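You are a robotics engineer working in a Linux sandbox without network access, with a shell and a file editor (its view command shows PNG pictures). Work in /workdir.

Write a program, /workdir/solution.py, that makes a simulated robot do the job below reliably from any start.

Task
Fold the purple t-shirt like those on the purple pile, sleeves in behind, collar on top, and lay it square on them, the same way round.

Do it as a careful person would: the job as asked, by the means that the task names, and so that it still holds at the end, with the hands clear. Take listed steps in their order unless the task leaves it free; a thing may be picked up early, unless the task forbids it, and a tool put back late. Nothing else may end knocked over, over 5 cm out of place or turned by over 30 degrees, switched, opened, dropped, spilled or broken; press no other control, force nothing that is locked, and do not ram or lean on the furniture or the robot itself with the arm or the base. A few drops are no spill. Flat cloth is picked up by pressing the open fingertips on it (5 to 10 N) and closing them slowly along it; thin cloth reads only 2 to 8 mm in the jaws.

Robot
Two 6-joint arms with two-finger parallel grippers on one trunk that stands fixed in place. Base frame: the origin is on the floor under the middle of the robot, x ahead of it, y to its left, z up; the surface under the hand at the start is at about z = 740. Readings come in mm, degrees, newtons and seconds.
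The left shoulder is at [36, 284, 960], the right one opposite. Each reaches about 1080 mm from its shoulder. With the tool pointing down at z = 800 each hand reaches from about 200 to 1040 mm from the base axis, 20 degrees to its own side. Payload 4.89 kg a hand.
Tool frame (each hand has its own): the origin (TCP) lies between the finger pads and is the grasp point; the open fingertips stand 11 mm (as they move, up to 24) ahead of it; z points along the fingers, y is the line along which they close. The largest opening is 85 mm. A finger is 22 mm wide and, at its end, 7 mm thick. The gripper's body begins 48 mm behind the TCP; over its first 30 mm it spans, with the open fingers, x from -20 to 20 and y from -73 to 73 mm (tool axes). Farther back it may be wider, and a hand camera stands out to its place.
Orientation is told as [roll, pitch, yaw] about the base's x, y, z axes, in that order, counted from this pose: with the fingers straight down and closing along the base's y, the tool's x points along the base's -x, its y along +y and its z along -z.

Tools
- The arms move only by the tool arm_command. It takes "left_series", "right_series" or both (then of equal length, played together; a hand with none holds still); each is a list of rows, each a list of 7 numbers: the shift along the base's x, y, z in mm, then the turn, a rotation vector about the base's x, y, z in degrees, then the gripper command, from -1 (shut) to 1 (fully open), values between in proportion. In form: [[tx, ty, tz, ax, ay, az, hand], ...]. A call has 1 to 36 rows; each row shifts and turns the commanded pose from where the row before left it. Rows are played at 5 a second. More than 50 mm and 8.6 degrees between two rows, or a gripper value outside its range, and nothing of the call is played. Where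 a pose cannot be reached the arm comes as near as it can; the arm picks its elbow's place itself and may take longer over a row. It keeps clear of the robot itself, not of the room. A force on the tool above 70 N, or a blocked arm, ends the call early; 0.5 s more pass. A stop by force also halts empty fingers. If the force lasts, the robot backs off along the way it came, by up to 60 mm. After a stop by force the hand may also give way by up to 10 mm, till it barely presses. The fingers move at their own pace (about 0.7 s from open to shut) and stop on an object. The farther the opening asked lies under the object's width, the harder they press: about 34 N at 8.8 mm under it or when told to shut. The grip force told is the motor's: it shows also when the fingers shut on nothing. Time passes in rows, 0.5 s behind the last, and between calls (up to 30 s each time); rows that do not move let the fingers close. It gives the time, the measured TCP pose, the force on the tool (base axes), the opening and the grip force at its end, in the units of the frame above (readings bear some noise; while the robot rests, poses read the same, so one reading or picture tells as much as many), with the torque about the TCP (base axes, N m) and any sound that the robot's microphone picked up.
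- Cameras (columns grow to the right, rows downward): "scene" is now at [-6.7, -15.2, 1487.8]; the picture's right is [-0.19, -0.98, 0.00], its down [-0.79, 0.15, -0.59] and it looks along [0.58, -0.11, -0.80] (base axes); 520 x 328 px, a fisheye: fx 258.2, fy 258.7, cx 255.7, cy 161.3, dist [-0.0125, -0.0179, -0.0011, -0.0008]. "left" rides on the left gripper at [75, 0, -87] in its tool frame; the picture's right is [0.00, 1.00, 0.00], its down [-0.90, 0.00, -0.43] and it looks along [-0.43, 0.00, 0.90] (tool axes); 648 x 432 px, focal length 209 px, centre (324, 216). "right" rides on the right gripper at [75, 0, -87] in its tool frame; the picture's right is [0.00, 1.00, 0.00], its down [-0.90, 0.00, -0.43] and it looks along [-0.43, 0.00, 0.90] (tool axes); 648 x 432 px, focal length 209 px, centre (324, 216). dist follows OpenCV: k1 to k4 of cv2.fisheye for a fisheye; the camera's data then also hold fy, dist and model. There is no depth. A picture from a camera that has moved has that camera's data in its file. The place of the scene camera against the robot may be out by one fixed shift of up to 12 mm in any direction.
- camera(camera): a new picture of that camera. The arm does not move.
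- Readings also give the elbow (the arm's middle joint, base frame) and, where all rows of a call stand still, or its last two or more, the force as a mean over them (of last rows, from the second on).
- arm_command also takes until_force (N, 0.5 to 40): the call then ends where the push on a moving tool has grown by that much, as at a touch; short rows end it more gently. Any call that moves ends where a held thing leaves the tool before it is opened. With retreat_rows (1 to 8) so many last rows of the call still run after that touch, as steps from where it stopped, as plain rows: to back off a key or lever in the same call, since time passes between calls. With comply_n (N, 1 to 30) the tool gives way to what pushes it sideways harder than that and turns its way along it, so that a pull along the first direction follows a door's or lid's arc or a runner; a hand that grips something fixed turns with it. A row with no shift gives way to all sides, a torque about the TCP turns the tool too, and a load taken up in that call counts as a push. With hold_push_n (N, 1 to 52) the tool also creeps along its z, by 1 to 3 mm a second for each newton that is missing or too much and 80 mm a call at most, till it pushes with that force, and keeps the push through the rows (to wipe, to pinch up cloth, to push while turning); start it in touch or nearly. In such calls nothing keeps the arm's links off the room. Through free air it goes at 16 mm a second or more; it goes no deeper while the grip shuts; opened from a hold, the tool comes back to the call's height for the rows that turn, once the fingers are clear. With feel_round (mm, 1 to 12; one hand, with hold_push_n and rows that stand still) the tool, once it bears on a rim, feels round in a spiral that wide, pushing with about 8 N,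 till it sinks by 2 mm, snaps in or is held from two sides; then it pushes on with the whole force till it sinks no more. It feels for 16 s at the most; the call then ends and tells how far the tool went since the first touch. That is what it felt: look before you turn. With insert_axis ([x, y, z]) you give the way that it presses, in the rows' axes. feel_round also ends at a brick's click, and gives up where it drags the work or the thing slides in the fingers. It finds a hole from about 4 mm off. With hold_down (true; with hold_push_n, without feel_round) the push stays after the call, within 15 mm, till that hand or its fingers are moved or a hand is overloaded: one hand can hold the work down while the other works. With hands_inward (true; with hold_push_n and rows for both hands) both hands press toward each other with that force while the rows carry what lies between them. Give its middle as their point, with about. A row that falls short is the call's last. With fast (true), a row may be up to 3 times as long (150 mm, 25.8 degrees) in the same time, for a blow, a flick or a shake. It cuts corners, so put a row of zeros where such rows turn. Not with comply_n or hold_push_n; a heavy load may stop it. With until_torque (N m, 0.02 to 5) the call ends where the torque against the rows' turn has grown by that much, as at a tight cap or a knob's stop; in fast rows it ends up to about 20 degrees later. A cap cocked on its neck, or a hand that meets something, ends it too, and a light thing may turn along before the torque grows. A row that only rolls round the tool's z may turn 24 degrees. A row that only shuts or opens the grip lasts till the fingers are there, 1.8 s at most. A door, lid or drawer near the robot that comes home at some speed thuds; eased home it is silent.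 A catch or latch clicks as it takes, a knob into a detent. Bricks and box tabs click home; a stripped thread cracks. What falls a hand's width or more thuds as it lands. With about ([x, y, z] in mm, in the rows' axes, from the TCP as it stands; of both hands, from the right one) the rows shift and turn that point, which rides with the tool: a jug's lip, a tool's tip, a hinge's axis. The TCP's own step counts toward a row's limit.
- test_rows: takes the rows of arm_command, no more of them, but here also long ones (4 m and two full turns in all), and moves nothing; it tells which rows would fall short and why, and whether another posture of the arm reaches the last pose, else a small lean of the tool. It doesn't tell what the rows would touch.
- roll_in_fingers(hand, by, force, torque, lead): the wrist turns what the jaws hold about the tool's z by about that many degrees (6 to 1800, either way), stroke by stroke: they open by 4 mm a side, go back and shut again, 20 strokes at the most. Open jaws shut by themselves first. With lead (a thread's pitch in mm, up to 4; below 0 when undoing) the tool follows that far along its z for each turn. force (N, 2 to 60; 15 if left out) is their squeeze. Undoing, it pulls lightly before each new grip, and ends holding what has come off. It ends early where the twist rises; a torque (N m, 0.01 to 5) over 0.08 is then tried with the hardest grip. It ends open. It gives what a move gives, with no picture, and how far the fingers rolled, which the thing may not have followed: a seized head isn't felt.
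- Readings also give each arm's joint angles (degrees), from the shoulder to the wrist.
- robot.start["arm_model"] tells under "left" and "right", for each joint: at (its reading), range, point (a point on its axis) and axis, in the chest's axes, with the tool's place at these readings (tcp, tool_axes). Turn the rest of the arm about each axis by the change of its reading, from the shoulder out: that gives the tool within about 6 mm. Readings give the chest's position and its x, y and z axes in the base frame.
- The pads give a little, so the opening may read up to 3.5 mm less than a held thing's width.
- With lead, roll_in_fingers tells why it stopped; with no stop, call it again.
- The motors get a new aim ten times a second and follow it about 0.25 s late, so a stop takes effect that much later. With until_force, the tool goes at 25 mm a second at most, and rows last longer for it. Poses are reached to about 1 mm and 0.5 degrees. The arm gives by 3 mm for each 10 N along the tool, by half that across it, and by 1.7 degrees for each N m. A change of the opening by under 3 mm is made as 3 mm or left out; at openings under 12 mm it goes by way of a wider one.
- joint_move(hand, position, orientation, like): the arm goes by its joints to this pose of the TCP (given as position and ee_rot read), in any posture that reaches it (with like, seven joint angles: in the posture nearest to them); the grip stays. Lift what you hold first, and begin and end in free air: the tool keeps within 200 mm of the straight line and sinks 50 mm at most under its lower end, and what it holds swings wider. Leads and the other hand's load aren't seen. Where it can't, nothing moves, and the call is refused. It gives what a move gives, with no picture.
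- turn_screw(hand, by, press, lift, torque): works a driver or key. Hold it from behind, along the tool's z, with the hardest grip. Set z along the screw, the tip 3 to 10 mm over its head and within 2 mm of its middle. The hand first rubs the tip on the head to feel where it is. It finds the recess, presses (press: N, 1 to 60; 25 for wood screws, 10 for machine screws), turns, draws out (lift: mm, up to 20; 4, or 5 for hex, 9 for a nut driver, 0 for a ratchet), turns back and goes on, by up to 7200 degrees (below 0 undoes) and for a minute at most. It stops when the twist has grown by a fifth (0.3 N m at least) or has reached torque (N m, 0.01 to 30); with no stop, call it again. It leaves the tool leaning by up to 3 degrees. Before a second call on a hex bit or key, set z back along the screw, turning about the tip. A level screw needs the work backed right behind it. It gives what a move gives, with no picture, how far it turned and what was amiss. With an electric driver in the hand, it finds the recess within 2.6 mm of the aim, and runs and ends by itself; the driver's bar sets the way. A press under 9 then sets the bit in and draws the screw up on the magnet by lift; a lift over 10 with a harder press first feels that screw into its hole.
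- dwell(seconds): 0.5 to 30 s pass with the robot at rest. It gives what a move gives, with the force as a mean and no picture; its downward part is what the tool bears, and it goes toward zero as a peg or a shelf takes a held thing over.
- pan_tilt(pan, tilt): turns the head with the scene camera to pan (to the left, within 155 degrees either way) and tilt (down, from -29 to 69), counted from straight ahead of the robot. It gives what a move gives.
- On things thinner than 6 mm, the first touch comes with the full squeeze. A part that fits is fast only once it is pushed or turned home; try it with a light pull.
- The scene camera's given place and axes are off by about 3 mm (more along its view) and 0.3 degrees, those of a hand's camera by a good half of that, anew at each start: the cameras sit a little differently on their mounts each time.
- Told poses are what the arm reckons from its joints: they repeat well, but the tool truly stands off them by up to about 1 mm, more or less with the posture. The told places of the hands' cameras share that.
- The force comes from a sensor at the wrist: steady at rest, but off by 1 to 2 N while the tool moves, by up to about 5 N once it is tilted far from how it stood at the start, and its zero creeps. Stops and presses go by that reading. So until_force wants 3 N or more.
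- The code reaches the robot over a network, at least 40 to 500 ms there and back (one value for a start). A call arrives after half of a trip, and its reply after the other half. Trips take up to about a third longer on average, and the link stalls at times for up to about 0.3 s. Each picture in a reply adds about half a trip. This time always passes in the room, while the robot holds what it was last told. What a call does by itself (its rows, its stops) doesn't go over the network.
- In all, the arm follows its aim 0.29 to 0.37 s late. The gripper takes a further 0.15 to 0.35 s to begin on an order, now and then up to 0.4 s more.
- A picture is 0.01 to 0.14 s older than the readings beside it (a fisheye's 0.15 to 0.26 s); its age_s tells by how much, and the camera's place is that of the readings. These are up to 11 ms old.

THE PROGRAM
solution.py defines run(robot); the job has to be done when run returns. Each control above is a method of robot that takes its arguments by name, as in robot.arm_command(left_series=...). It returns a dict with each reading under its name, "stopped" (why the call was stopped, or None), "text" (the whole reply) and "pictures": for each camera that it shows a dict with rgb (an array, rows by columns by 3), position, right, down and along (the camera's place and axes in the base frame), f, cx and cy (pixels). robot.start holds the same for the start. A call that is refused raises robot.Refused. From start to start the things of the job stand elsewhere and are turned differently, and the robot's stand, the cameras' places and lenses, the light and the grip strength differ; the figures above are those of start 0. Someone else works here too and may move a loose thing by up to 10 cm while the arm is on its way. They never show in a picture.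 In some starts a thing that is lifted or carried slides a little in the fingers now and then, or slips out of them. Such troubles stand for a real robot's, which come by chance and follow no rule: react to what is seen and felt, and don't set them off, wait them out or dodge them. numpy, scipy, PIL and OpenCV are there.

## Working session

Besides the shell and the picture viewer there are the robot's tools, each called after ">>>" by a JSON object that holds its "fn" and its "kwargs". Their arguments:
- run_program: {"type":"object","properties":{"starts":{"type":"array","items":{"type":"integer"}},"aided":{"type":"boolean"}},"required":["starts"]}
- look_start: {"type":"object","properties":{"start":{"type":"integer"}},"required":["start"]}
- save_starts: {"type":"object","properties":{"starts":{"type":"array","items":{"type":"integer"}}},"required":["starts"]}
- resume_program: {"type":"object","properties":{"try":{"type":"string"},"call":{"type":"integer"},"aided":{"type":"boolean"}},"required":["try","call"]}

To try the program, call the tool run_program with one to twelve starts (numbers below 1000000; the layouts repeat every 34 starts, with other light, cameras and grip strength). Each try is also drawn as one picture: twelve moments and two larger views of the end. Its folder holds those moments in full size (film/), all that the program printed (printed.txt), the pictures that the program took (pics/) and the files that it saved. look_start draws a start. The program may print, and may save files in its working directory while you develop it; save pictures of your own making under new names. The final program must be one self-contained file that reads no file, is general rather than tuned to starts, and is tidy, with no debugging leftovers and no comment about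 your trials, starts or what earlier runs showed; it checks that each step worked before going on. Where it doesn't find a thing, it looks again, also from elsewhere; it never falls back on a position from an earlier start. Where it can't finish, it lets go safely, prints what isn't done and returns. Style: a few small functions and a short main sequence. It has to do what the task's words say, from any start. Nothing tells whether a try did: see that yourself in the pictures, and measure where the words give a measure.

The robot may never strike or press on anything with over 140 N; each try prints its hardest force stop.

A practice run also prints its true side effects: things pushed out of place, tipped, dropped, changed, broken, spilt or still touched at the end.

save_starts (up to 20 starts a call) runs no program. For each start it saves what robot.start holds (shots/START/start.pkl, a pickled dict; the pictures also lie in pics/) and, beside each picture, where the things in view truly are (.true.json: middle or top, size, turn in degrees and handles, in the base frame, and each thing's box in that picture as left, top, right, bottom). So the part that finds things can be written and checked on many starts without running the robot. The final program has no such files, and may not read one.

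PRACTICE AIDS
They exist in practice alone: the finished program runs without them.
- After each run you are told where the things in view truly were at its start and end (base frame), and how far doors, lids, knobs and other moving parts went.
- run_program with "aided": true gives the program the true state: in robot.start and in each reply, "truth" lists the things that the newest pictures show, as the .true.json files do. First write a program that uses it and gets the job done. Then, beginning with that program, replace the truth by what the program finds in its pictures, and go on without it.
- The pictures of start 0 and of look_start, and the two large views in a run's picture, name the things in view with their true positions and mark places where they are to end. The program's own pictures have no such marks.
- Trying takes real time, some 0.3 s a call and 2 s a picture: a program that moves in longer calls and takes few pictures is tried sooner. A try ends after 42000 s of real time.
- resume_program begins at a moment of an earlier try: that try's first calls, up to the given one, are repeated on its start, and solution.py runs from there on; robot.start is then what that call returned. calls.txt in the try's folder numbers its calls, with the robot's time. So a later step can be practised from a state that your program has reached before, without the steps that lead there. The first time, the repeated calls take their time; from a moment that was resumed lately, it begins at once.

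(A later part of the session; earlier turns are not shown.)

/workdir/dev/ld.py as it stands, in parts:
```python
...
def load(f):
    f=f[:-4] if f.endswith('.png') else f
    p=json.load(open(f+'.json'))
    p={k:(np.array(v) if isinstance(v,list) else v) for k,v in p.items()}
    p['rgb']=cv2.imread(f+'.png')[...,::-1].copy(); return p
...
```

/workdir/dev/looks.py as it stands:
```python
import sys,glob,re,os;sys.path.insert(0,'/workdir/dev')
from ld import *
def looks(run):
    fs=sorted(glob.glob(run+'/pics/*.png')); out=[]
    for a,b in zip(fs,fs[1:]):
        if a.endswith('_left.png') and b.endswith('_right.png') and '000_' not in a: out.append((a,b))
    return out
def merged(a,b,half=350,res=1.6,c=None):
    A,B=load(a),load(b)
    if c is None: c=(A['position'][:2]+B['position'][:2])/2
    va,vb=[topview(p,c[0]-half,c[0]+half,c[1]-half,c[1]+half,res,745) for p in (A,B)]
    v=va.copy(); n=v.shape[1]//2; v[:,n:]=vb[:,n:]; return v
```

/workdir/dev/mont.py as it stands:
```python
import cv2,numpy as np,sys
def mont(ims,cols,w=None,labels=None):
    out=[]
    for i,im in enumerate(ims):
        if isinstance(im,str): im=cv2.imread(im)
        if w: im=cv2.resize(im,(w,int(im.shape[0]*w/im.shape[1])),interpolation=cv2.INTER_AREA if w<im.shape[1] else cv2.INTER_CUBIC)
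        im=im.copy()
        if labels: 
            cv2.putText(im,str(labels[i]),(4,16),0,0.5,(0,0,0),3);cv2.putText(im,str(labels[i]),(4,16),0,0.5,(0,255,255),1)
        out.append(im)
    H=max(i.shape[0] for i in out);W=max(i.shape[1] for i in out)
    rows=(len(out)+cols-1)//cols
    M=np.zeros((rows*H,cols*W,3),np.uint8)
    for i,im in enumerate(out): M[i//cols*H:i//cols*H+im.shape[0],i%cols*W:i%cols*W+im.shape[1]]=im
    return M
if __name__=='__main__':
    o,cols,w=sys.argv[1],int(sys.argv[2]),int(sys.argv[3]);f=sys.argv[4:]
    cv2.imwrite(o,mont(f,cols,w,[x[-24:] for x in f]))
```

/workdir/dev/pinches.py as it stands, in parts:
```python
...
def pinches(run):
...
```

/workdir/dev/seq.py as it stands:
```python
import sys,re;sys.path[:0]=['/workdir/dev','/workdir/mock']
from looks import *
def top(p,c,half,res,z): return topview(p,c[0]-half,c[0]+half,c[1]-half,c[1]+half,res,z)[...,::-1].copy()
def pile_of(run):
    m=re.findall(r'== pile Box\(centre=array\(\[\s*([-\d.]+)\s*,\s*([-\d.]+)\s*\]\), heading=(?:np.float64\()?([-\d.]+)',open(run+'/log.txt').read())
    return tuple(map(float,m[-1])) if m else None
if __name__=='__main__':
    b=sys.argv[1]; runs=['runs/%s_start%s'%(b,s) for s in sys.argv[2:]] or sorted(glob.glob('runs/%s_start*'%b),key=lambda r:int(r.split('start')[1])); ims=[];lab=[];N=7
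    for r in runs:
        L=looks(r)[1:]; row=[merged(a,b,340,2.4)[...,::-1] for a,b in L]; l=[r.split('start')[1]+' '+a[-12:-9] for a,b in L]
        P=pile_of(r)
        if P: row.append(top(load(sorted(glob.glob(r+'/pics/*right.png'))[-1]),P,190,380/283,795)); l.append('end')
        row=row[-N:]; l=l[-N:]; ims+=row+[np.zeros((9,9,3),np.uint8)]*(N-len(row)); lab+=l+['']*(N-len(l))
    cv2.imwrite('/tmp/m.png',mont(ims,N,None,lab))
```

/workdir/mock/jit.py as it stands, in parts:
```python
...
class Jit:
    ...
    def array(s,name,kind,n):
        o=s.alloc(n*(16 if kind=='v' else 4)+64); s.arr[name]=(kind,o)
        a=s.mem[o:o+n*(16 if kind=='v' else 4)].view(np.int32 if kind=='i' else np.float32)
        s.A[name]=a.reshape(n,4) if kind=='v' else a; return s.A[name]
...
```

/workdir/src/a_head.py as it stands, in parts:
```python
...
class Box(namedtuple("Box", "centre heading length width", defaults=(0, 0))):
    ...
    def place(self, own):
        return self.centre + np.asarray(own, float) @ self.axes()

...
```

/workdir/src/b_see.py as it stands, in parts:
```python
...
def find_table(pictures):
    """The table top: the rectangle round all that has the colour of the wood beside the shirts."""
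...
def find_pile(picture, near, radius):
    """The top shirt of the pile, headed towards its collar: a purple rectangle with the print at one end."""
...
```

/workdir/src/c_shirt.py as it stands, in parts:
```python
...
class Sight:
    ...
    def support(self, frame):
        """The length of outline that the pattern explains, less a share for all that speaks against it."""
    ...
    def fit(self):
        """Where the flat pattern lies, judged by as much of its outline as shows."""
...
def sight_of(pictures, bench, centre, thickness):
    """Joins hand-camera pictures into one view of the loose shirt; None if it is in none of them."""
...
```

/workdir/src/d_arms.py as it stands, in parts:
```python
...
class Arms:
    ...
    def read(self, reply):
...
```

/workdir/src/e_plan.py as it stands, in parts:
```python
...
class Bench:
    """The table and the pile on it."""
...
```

```bash
cd /workdir; cat dev/ld.py; cat > dev/ov.py <<'E'
import sys,re,pickle;sys.path[:0]=['/workdir/dev','/workdir/mock']
from seq import *
import pinches as PN
def srcmod():
    g={'say':lambda *a:None,'V':{}}
    exec(''.join(open(f).read() for f in sorted(glob.glob('/workdir/src/*.py'))),g); return type('S',(),{k:(staticmethod(v) if callable(v) and not isinstance(v,type) else v) for k,v in g.items() if not k.startswith('__')})
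S=srcmod()
def pic(f):
    p=load(f); return p
def bench_of(run,full=False):
    ps=[load(f) for f in sorted(glob.glob(run+'/pics/*.png'))[:4]][::-1]
    table=S.find_table(ps); pile=next(filter(None,(S.find_pile(p,np.array([600.,0]),800) for p in ps)))
    if full: return S.Bench(table,pile)
    b=S.Bench.__new__(S.Bench); b.table,b.pile=table,pile; return b
def sights(run):
    f=run+'/sights.pkl'
    b=bench_of(run); out=[]
    for a,c in looks(run):
        A,B=load(a),load(c)
        if A['position'][2]<1150: continue
        cen=(A['position'][:2]+B['position'][:2])/2
        out.append((a,c,S.sight_of([A,B],b,cen,4)))
    return out
def draw(a,b,s,frame=None,marks=(),half=330,res=2.4,polys=()):
    c=s.centre; im=merged(a,b,half,res,c)[...,::-1].copy()
    px=lambda q:np.c_[(c[1]+half-np.atleast_2d(q)[:,1])/res,(c[0]+half-np.atleast_2d(q)[:,0])/res].astype(np.int32)
    if frame is not None: cv2.polylines(im,[px(frame.place(S.PATTERN))],True,(0,255,0),1)
    for p in polys: cv2.polylines(im,[px(p)],True,(255,255,0),1)
    for m in marks: cv2.circle(im,tuple(map(int,px(m[:2])[0])),4,(0,0,255),-1)
    return im
if __name__=='__main__':
    b=sys.argv[1]; ims=[];lab=[];N=7
    for sid in sys.argv[2:]:
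        r='runs/%s_start%s'%(b,sid); P=PN.pinches(r); row=[];l=[]
        for a,c,s in sights(r)[:N]:
            if s is None: continue
            fr=s.fit(); row.append(draw(a,c,s,fr,[h[0] for n,i,lk,h,w in P if lk[0]==a])); l.append('%s %s %.0f'%(sid,a[-12:-9],s.support(fr)))
        ims+=row+[np.zeros((9,9,3),np.uint8)]*(N-len(row)); lab+=l+['']*(N-len(l))
    cv2.imwrite('/tmp/m.png',mont(ims,N,None,lab))
E
rm -f /tmp/m.png; python3 dev/ov.py 012 0 2 5 8 11 15; cp /tmp/m.png /tmp/m1.png; rm /tmp/m.png; python3 dev/ov.py 012 4 17 22 24 26 30; cp /tmp/m.png /tmp/m2.png
```

```text
import json,cv2,numpy as np,sys
sys.path.insert(0,'/workdir/dev')
from lib import *
from mont import mont
def load(f):
    f=f[:-4] if f.endswith('.png') else f
    p=json.load(open(f+'.json'))
    p={k:(np.array(v) if isinstance(v,list) else v) for k,v in p.items()}
    p['rgb']=cv2.imread(f+'.png')[...,::-1].copy(); return p
def save(f,rgb): cv2.imwrite(f,rgb[...,::-1])
```

View /tmp/m1.png

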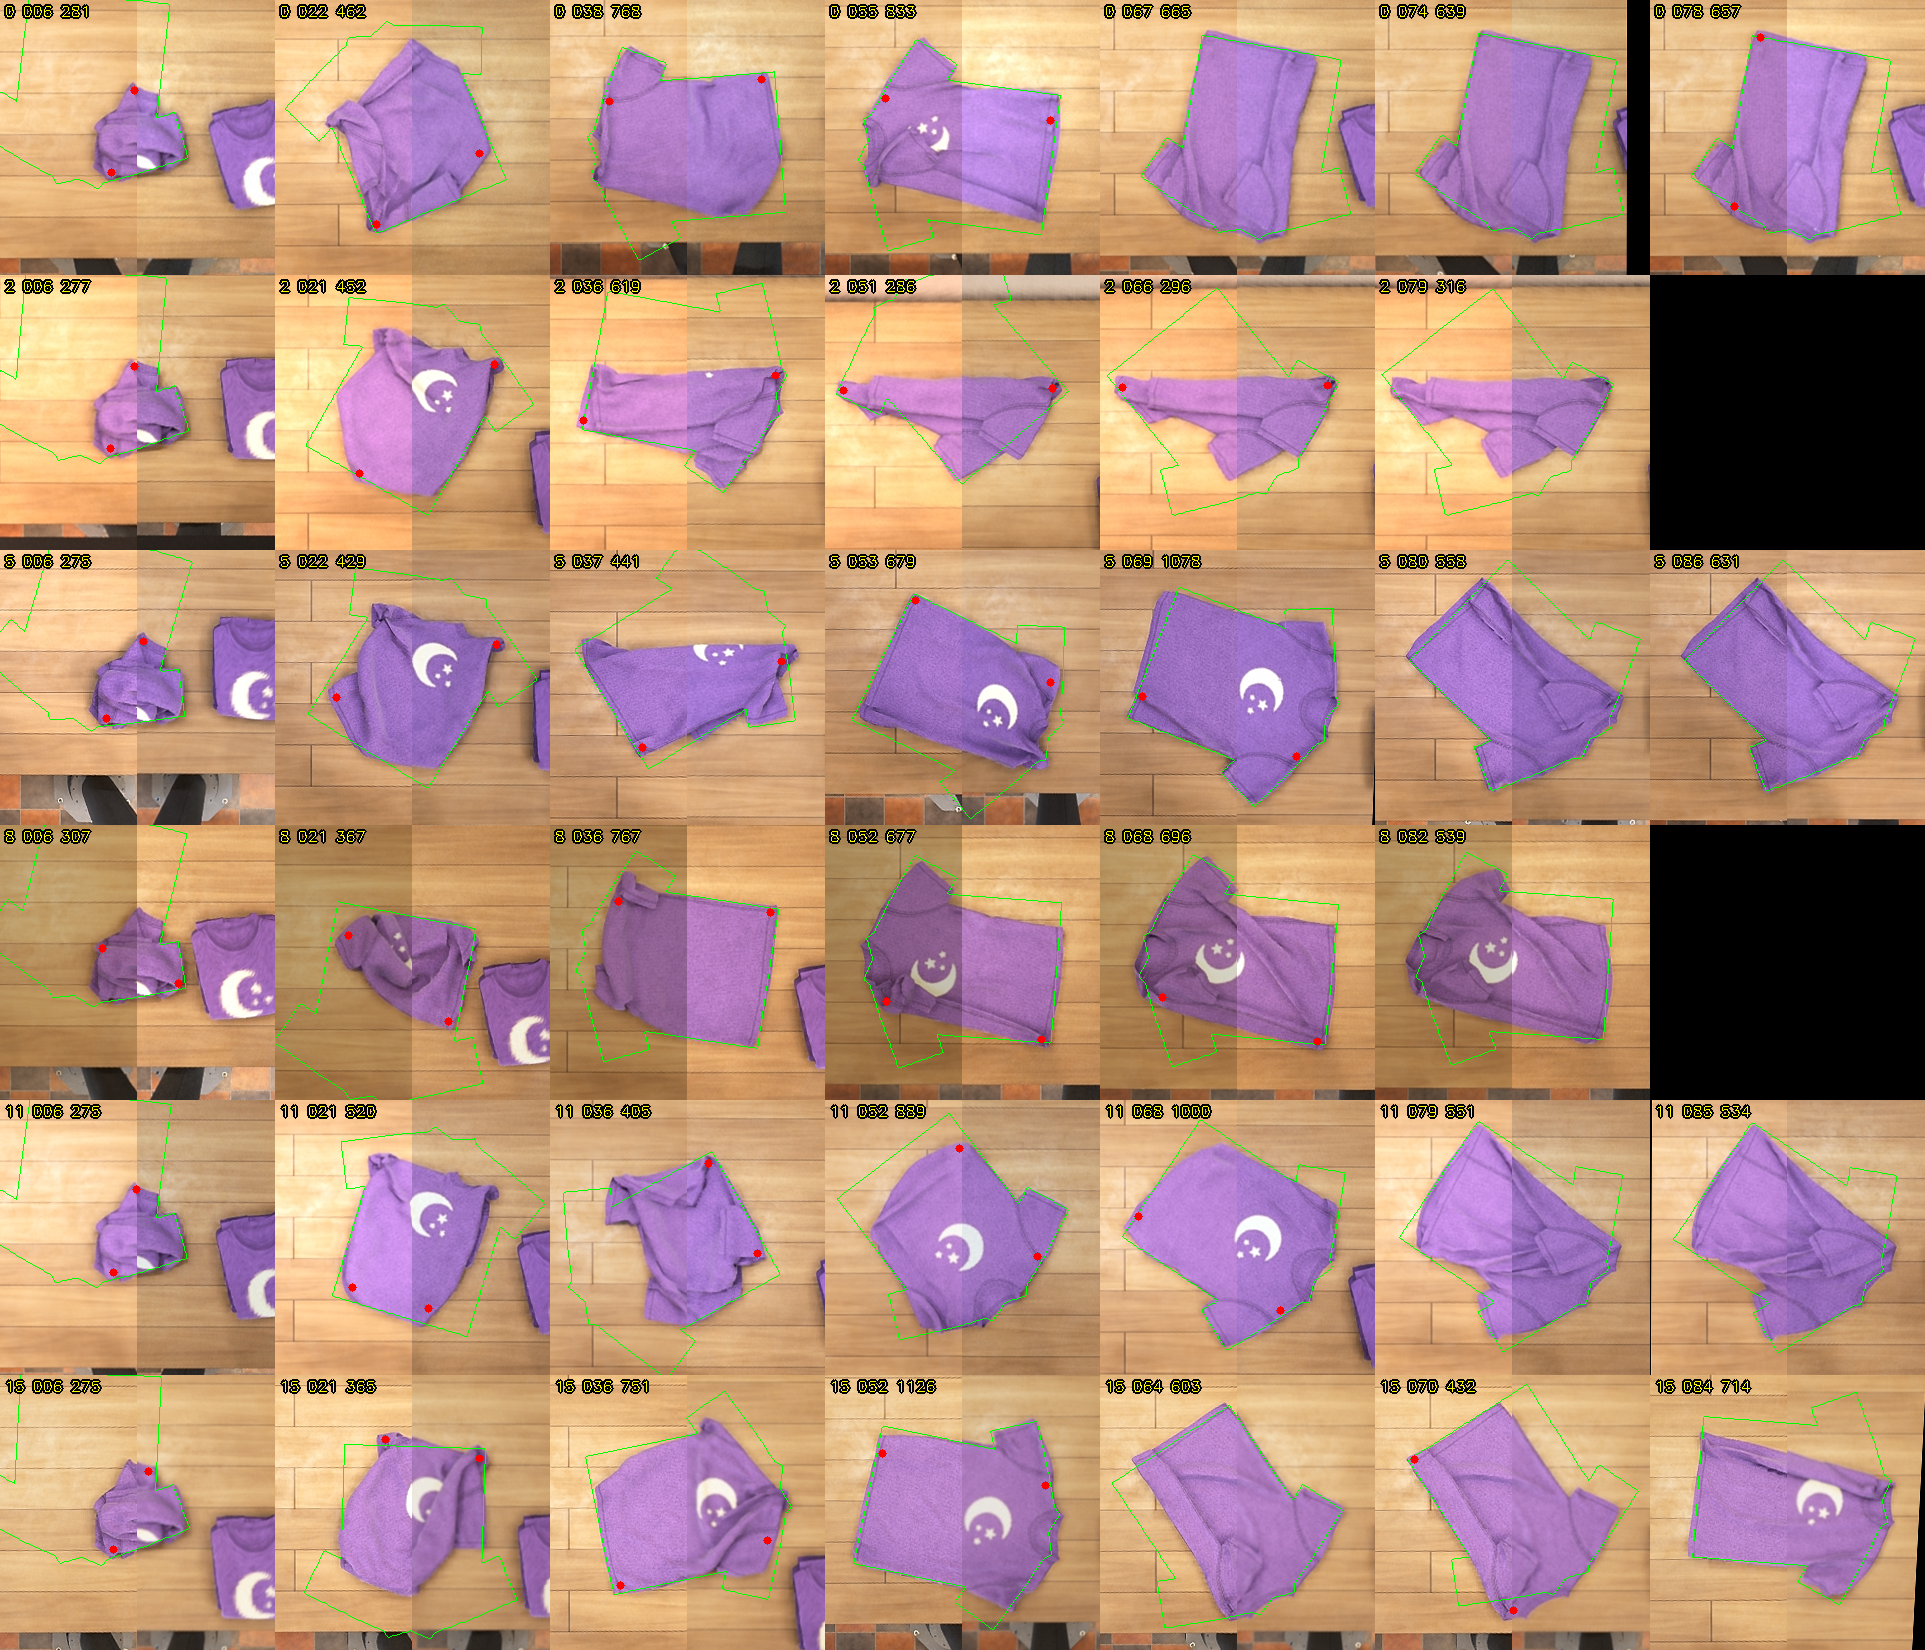

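View /tmp/m2.png

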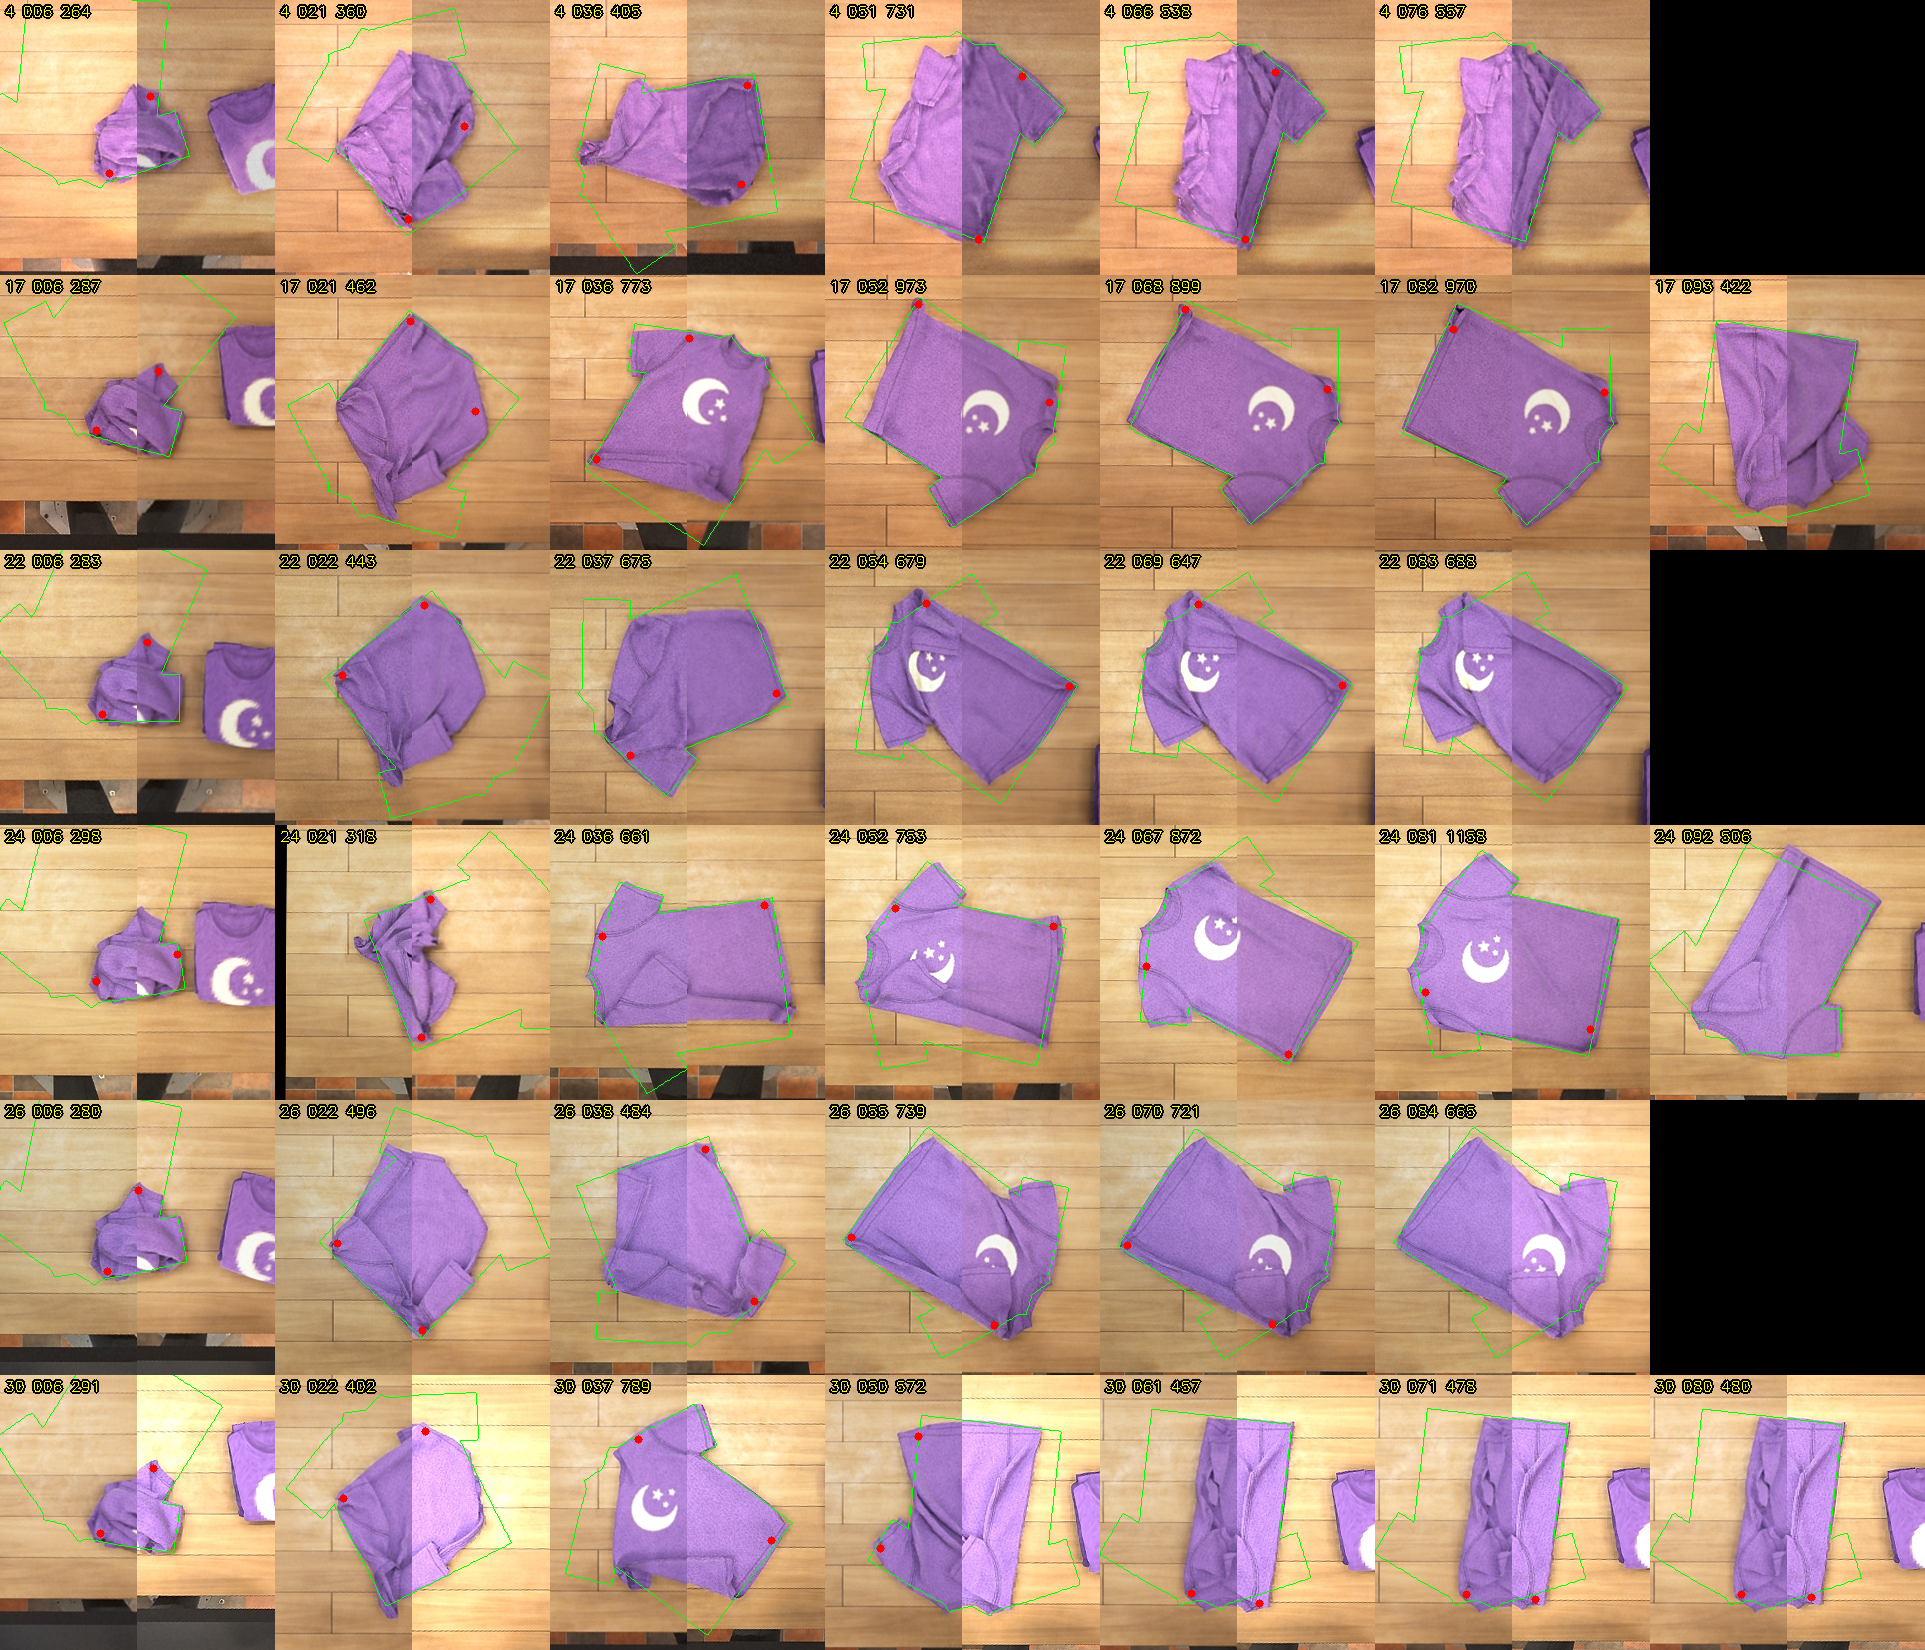

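```bash
cd /workdir; cat >> dev/ov.py <<'E'
E
python3 - <<'E'
s=open('/workdir/dev/ov.py').read()
s=s.replace("def draw(", '''def truths(run):
    """truth at each left+right look: hem0 hem1 sl2 sl3 neck"""
    out=[];T=None;last=''
    for l in open(run+'/log.txt'):
        m=re.match(r'\\s+T ([-\\d |]+) N ([-\\d ]+)',l)
        if m: T=np.array([q.split() for q in m[1].split('|')]+[m[2].split()],float)
        if l.startswith('#'):
            if 'camera right' in l and 'camera left' in last: out.append(T)
            last=l
    return dict(zip([a for a,b in looks(run)],out))
def draw(''').replace("polys=()):","polys=(),T=None):").replace("    return im\nif","""    if T is not None:
        for q,col in zip(T,[(255,0,0),(255,160,0),(0,140,255),(0,255,255),(255,255,255)]): cv2.drawMarker(im,tuple(map(int,px(q[:2])[0])),col,cv2.MARKER_TILTED_CROSS,9,2)
    return im\nif""").replace("if lk[0]==a]))","if lk[0]==a],T=TT.get(a),half=300,res=1.9))").replace("row=[];l=[]","row=[];l=[];TT=truths(r)").replace("N=7","N=6").replace("draw(a,c,s,fr,","draw(a,c,s,None,")
open('/workdir/dev/ov.py','w').write(s)
E
rm -f /tmp/m.png; python3 dev/ov.py 012 0 5 11 17 22 30; cp /tmp/m.png /tmp/m1.png
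```

```text
(no output)
```

View /tmp/m1.png

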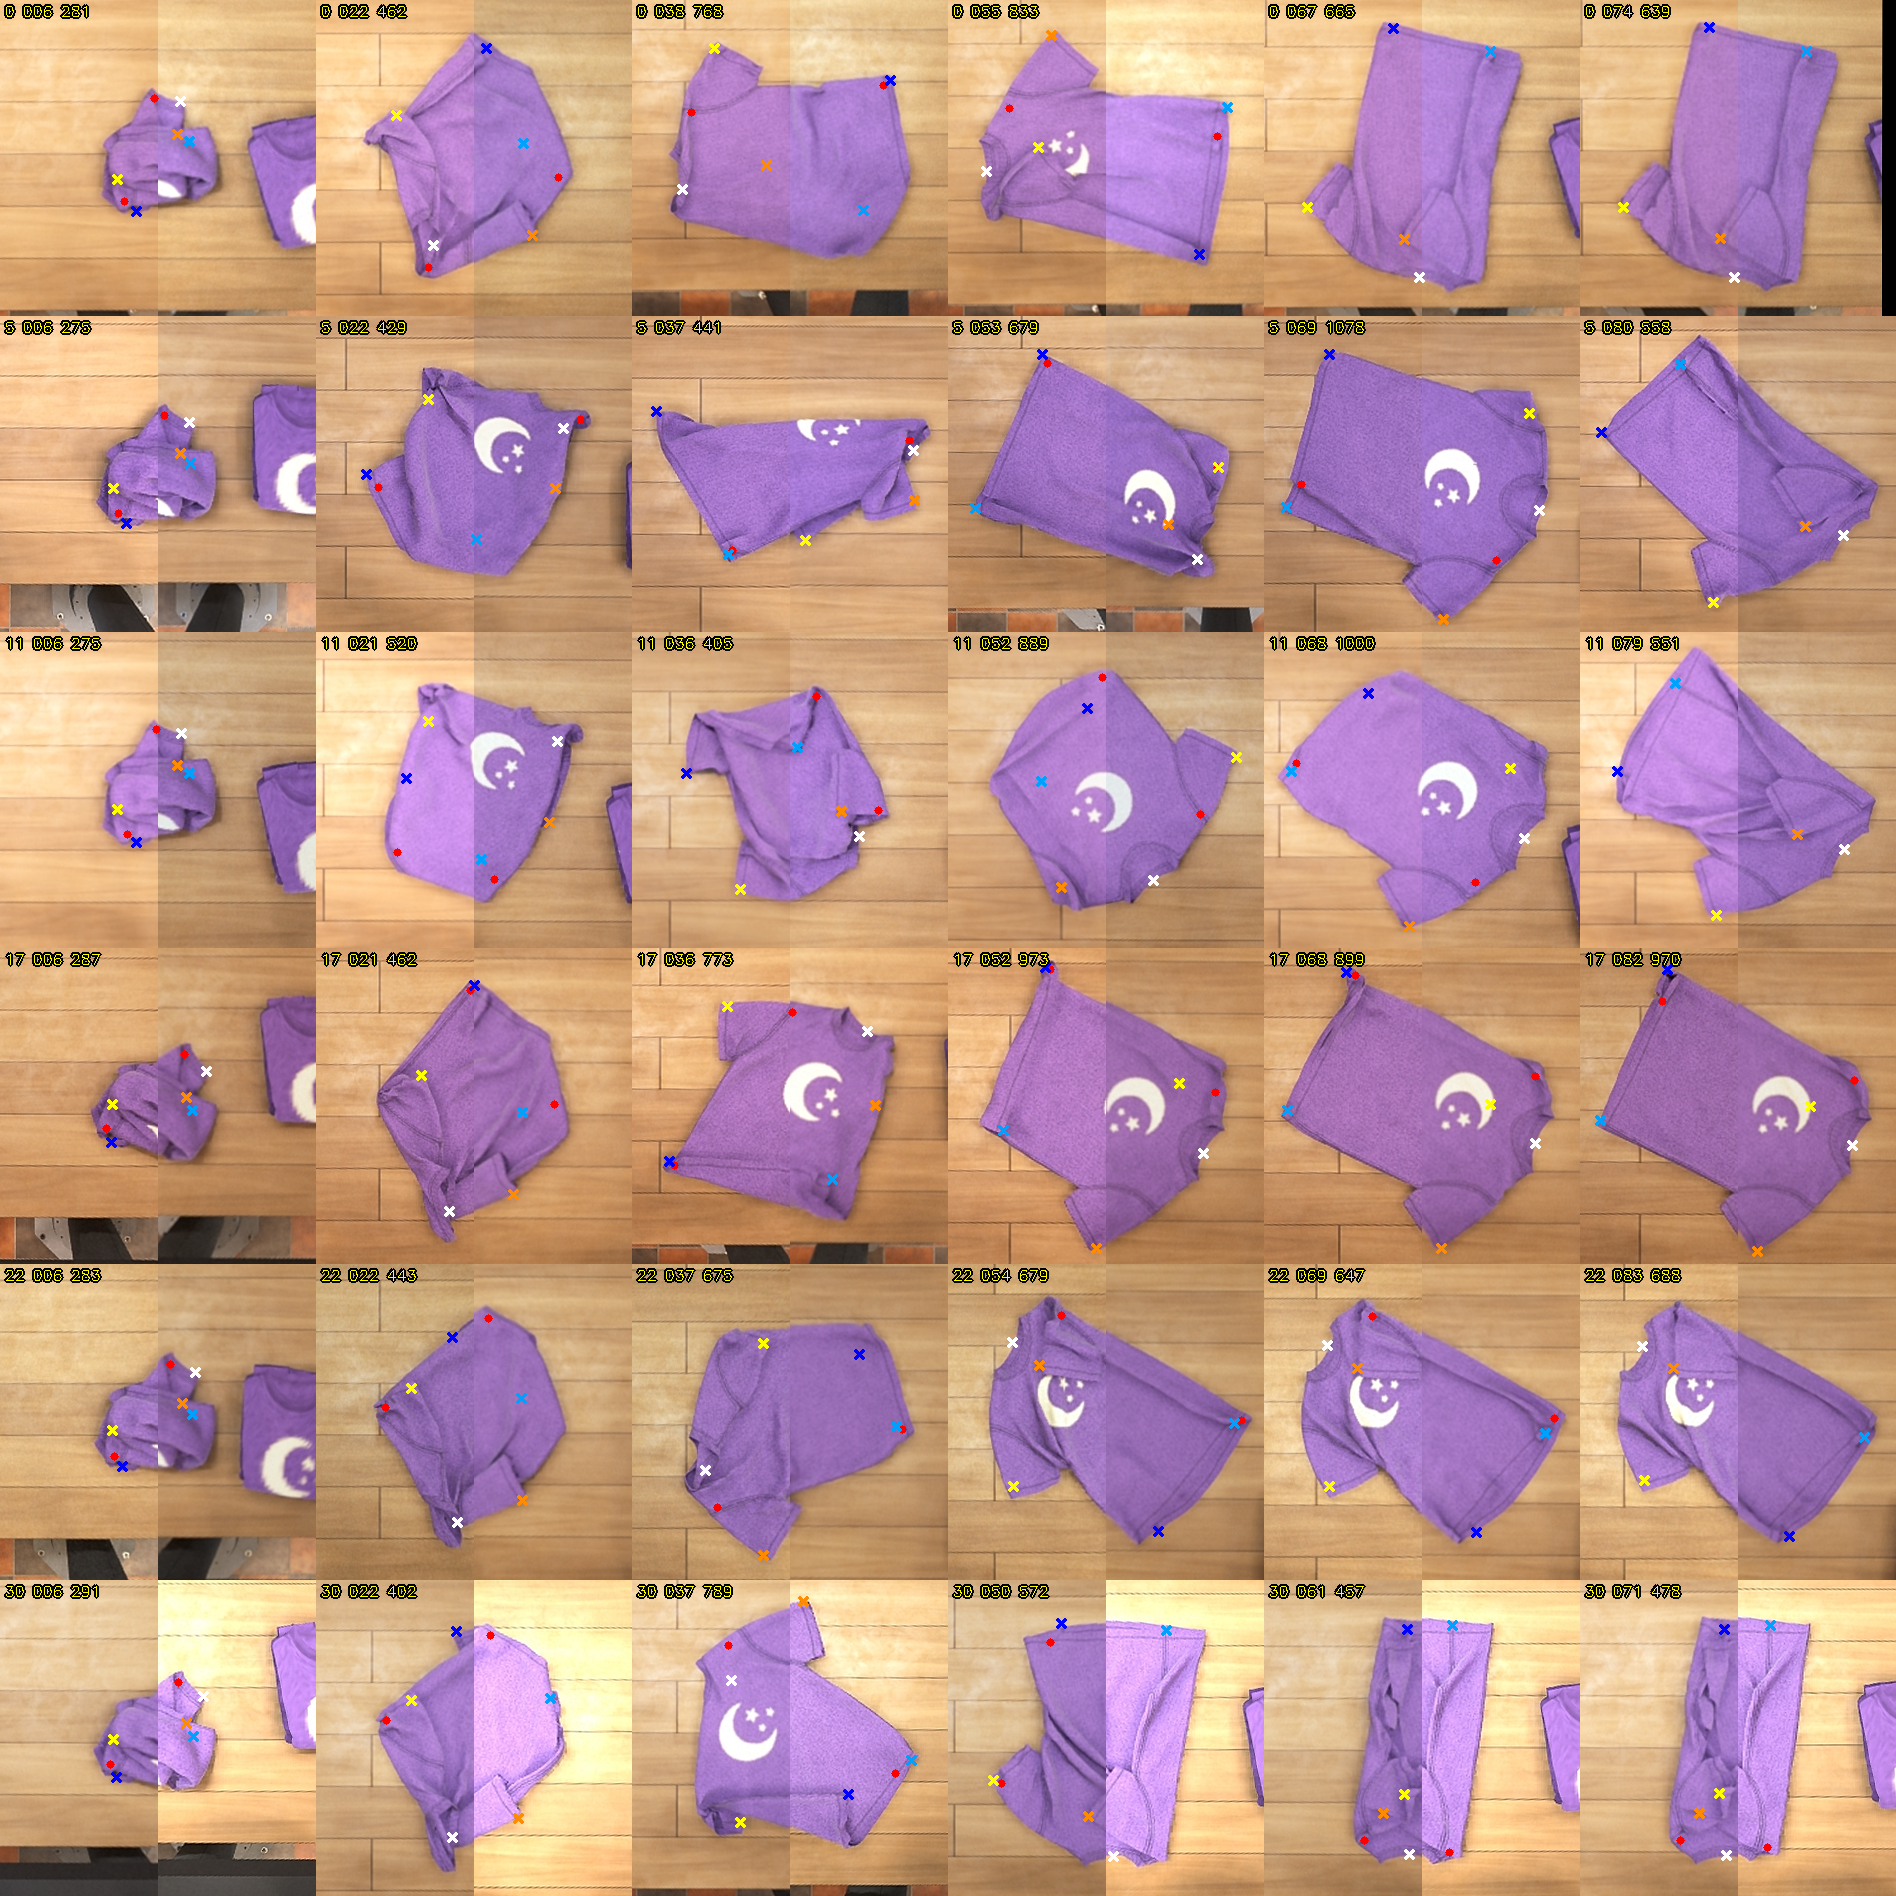

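```bash
cd /workdir; for s in 0 5 11 15 17 24 30; do echo "--- $s"; grep -A9 '^== plan' runs/012_start$s/log.txt | grep -v '^--' | cut -c1-175 | grep -v '== plan' | head -20; done; grep -B3 -A9 '^== plan' runs/012_start30/log.txt | head -0
```

```text
--- 0
#44 arm_co  t=128.2 real=4691 l(318 -72 767|35 -0 -10|F 0 -1 3|o 3.2) r(710 -140 768|-35 0 170|F 2 -1 1|o 3.2) 
     T 779 105 742 | 733 -83 748 | 383 76 765 | 436 268 749 N 305 54 748 {'top_z': 767.0, 'lies_open': 0.72}
#45 arm_co  t=129.8 real=4769 l(318 -71 767|35 -0 -10|F -0 -1 5|o 24.5) r(710 -140 767|-35 0 170|F 1 -0 1|o 24.5) 
     T 778 105 742 | 734 -80 748 | 377 83 753 | 437 268 749 N 304 56 744 {'top_z': 767.0, 'lies_open': 0.72}
#46 arm_co  t=132.1 real=4812 l(317 -78 880|0 0 -10|F 0 0 -0|o 24.0) r(709 -148 880|0 -0 170|F 1 0 -1|o 24.5) 
     T 778 105 742 | 734 -80 748 | 377 83 754 | 437 268 749 N 304 56 744 {'top_z': 767.0, 'lies_open': 0.72}
#47 arm_co  t=135.4 real=4820 l(533 194 1192|0 0 -90|F 0 0 -0|o 85.2) r(533 -66 1192|0 -0 90|F 0 -0 -1|o 85.2) 
#48 camera scene
#49 camera left
#75 arm_co  t=197.2 real=5663 l(314 -70 767|35 0 -10|F 0 -1 3|o 3.5) r(706 -140 767|-35 0 170|F 1 -1 -1|o 2.8) 
     T 784 99 742 | 724 -99 747 | 393 73 766 | 450 266 744 N 310 57 746 {'top_z': 769.0, 'lies_open': 0.72}
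#76 arm_co  t=198.9 real=5691 l(314 -70 767|35 0 -10|F -0 -1 5|o 24.0) r(706 -140 768|-35 0 170|F 1 -1 1|o 24.0) 
     T 784 99 742 | 726 -96 747 | 389 80 758 | 450 266 744 N 310 58 744 {'top_z': 769.0, 'lies_open': 0.72}
#77 arm_co  t=201.3 real=5711 l(312 -77 879|0 0 -10|F 0 -0 -0|o 23.5) r(705 -147 880|-0 -0 170|F 0 0 -0|o 24.0) 
     T 784 99 742 | 726 -97 747 | 389 80 758 | 450 266 744 N 310 58 744 {'top_z': 770.0, 'lies_open': 0.72}
#78 arm_co  t=204.6 real=5718 l(534 194 1192|-0 -0 -90|F 0 -0 -0|o 85.2) r(532 -66 1192|0 0 90|F 0 0 -0|o 85.2) 
#79 camera scene
#80 camera left
--- 5
#56 arm_co  t=139.3 real=5160 l(866 263 770|-24 4 -131|F 0 1 -1|o 4.1) r(615 -42 768|35 -0 50|F -2 0 3|o 3.3) 
     T 696 468 744 | 828 315 754 | 519 81 756 | 374 256 754 N 502 8 744 {'top_z': 771.0, 'lies_open': 0.74}
#57 arm_co  t=140.9 real=5196 l(866 263 770|-24 4 -131|F 1 1 -1|o 24.1) r(616 -43 768|35 0 50|F -2 0 6|o 24.4) 
     T 696 468 744 | 825 317 755 | 518 81 755 | 374 256 754 N 500 8 743 {'top_z': 771.0, 'lies_open': 0.75}
#58 arm_co  t=143.0 real=5215 l(870 258 884|0 0 -130|F -0 1 0|o 24.1) r(621 -48 880|-0 -0 50|F -0 -1 0|o 24.1) 
     T 696 468 744 | 825 317 755 | 518 81 755 | 374 256 754 N 500 8 742 {'top_z': 771.0, 'lies_open': 0.75}
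#59 arm_co  t=145.9 real=5222 l(605 340 1192|0 -0 -90|F 0 -0 -0|o 85.1) r(605 79 1191|0 -0 90|F 1 -1 0|o 85.1) 
#60 camera scene
#61 camera left
--- 11
#55 arm_co  t=124.6 real=4594 l(861 264 770|-20 0 -130|F 0 -1 1|o 2.0) r(598 -48 771|20 0 50|F -0 1 2|o 3.2) 
     T 636 429 742 | 804 318 745 | 516 87 761 | 362 242 754 N 489 -2 742 {'top_z': 776.0, 'lies_open': 0.76}
#56 arm_co  t=126.1 real=4658 l(861 265 770|-20 0 -130|F 0 -1 1|o 23.9) r(598 -48 770|20 0 50|F 0 1 1|o 23.9) 
     T 636 429 742 | 803 319 744 | 515 88 759 | 362 242 754 N 488 -2 742 {'top_z': 776.0, 'lies_open': 0.76}
#57 arm_co  t=127.8 real=4687 l(864 261 884|0 0 -130|F 0 0 -0|o 23.9) r(602 -51 885|-0 0 50|F -0 -1 -0|o 23.9) 
#58 arm_co  t=130.3 real=4693 l(594 334 1191|0 -0 -90|F 0 0 -0|o 85.1) r(594 73 1191|0 0 90|F -0 -0 -1|o 85.1) 
#59 camera scene
#60 camera left
#61 camera right
--- 15
#44 arm_co  t=104.7 real=4323 l(746 447 768|35 -2 -148|F 2 -1 0|o 3.2) r(402 249 766|-35 0 30|F -0 -1 0|o 3.2) 
     T 781 418 745 | 894 229 744 | 637 -51 749 | 512 141 756 N 419 128 745 {'top_z': 763.0, 'lies_open': 0.75}
#45 arm_co  t=106.1 real=4361 l(745 447 768|35 -2 -148|F 2 -2 2|o 24.4) r(402 248 767|-35 0 30|F -0 0 2|o 24.4) 
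     T 784 415 745 | 894 229 744 | 637 -51 749 | 511 139 754 N 419 125 742 {'top_z': 767.0, 'lies_open': 0.75}
#46 arm_co  t=108.0 real=4380 l(742 453 880|0 0 -146|F -0 0 -0|o 24.4) r(399 255 879|0 0 30|F -1 0 -0|o 24.0) 
     T 784 415 745 | 894 229 744 | 637 -51 749 | 511 139 754 N 419 125 742 {'top_z': 768.0, 'lies_open': 0.75}
#47 arm_co  t=110.9 real=4387 l(647 324 1192|-0 -0 -90|F -1 -0 0|o 85.2) r(646 64 1192|-2 -1 90|F -1 -0 -0|o 85.2) 
#48 camera scene
#49 camera left
--- 17
#68 arm_co  t=153.8 real=5291 l(730 296 770|0 -0 -159|F -0 -1 0|o 1.5) r(342 227 771|0 -0 10|F 1 -2 5|o 3.6) 
     T 726 201 751 | 697 52 742 | 438 -69 741 | 369 154 745 N 299 135 742 {'top_z': 778.0, 'lies_open': 0.68}
#69 arm_co  t=156.2 real=5335 l(730 296 770|-0 -0 -159|F -0 -0 -1|o 23.7) r(342 228 772|0 0 10|F 0 -1 1|o 23.7) 
     T 728 199 749 | 697 52 742 | 438 -69 741 | 369 148 745 N 298 133 742 {'top_z': 775.0, 'lies_open': 0.68}
#70 arm_co  t=157.7 real=5351 l(730 296 885|0 0 -159|F -0 -0 -0|o 23.7) r(342 227 885|0 0 10|F 0 -0 0|o 23.7) 
     T 729 198 748 | 697 52 742 | 438 -69 741 | 369 149 745 N 298 132 742 {'top_z': 775.0, 'lies_open': 0.69}
#71 arm_co  t=161.4 real=5359 l(552 235 1192|-0 0 -90|F -0 0 -0|o 85.3) r(552 -25 1191|-0 -0 90|F -0 0 0|o 85.3) 
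#72 camera scene
#73 camera left
--- 24
#68 arm_co  t=169.3 real=5515 l(480 272 768|-35 -0 -30|F 2 -3 -0|o 2.7) r(825 61 770|6 11 151|F -1 -0 1|o 3.1) 
     T 828 10 752 | 715 -177 748 | 349 -72 744 | 463 109 759 N 392 205 743 {'top_z': 762.0, 'lies_open': 0.76}
#69 arm_co  t=170.7 real=5538 l(480 272 768|-35 -0 -30|F 1 -2 1|o 23.8) r(825 61 770|6 11 151|F 0 0 0|o 24.2) 
     T 819 2 752 | 715 -177 749 | 349 -72 743 | 461 108 756 N 392 204 742 {'top_z': 761.0, 'lies_open': 0.76}
#70 arm_co  t=172.8 real=5551 l(484 278 882|-0 -0 -30|F 1 -0 0|o 24.2) r(823 64 886|-1 1 150|F 0 -0 -0|o 24.6) 
     T 819 3 753 | 715 -177 749 | 349 -72 743 | 461 108 756 N 392 204 742 {'top_z': 761.0, 'lies_open': 0.76}
#71 arm_co  t=175.7 real=5557 l(563 160 1191|0 0 -90|F 0 0 0|o 85.0) r(563 -101 1192|-0 -0 90|F -0 -0 -1|o 85.0) 
#72 camera scene
#73 camera left
--- 30
#32 arm_co  t=82.9 real=3851 l(334 85 902|9 -0 -10|F 1 -0 0|o 3.2) r(727 12 903|-14 6 169|F 0 -0 2|o 2.4) 
     T 748 198 742 | 745 46 819 | 378 163 748 | 451 273 741 N 309 109 779 {'top_z': 892.0, 'lies_open': 0.53}
#33 arm_co  t=84.8 real=3961 l(307 -67 770|20 -0 -10|F 2 0 3|o 3.2) r(702 -138 770|-20 0 170|F 1 -0 2|o 2.4) 
     T 737 138 742 | 723 -62 744 | 369 86 753 | 439 268 742 N 293 39 742 {'top_z': 774.0, 'lies_open': 0.75}
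#34 arm_co  t=86.2 real=4001 l(307 -67 770|20 -0 -10|F 2 -0 1|o 24.4) r(702 -138 770|-20 0 170|F 1 -0 1|o 24.0) 
     T 737 138 742 | 723 -60 744 | 369 87 750 | 439 268 742 N 293 40 742 {'top_z': 773.0, 'lies_open': 0.75}
#35 arm_co  t=87.9 real=4019 l(306 -72 884|0 -0 -10|F 0 -1 -0|o 24.4) r(702 -142 885|0 -0 170|F 0 -0 -0|o 24.4) 
#36 arm_co  t=90.8 real=4025 l(523 192 1192|0 0 -90|F 0 0 1|o 85.2) r(522 -69 1191|-0 0 90|F 0 -0 -0|o 85.2) 
#37 camera scene
```

```bash
cd /workdir; cat > /tmp/z.py <<'E'
import sys;sys.path[:0]=['/workdir/dev']
from ov import *
ims=[];lab=[]
for sid,tags in ((0,('055','067','092','103','113','126')),(5,('069','080')),(15,('052','064')),(24,('081','092')),(17,('082','093')),(30,('050','061'))):
    r='runs/012_start%d'%sid; TT=truths(r); P=PN.pinches(r)
    for a,c,s in sights(r):
        if a[-12:-9] in tags:
            ims.append(draw(a,c,s,None,[h[0] for n,i,lk,h,w in P if lk[0]==a],T=TT[a],half=290,res=1.2)); lab.append('%d %s'%(sid,a[-12:-9]))
cv2.imwrite('/tmp/m.png',mont(ims,4,None,lab))
E
rm -f /tmp/m.png; python3 /tmp/z.py
```

```text
(no output)
```

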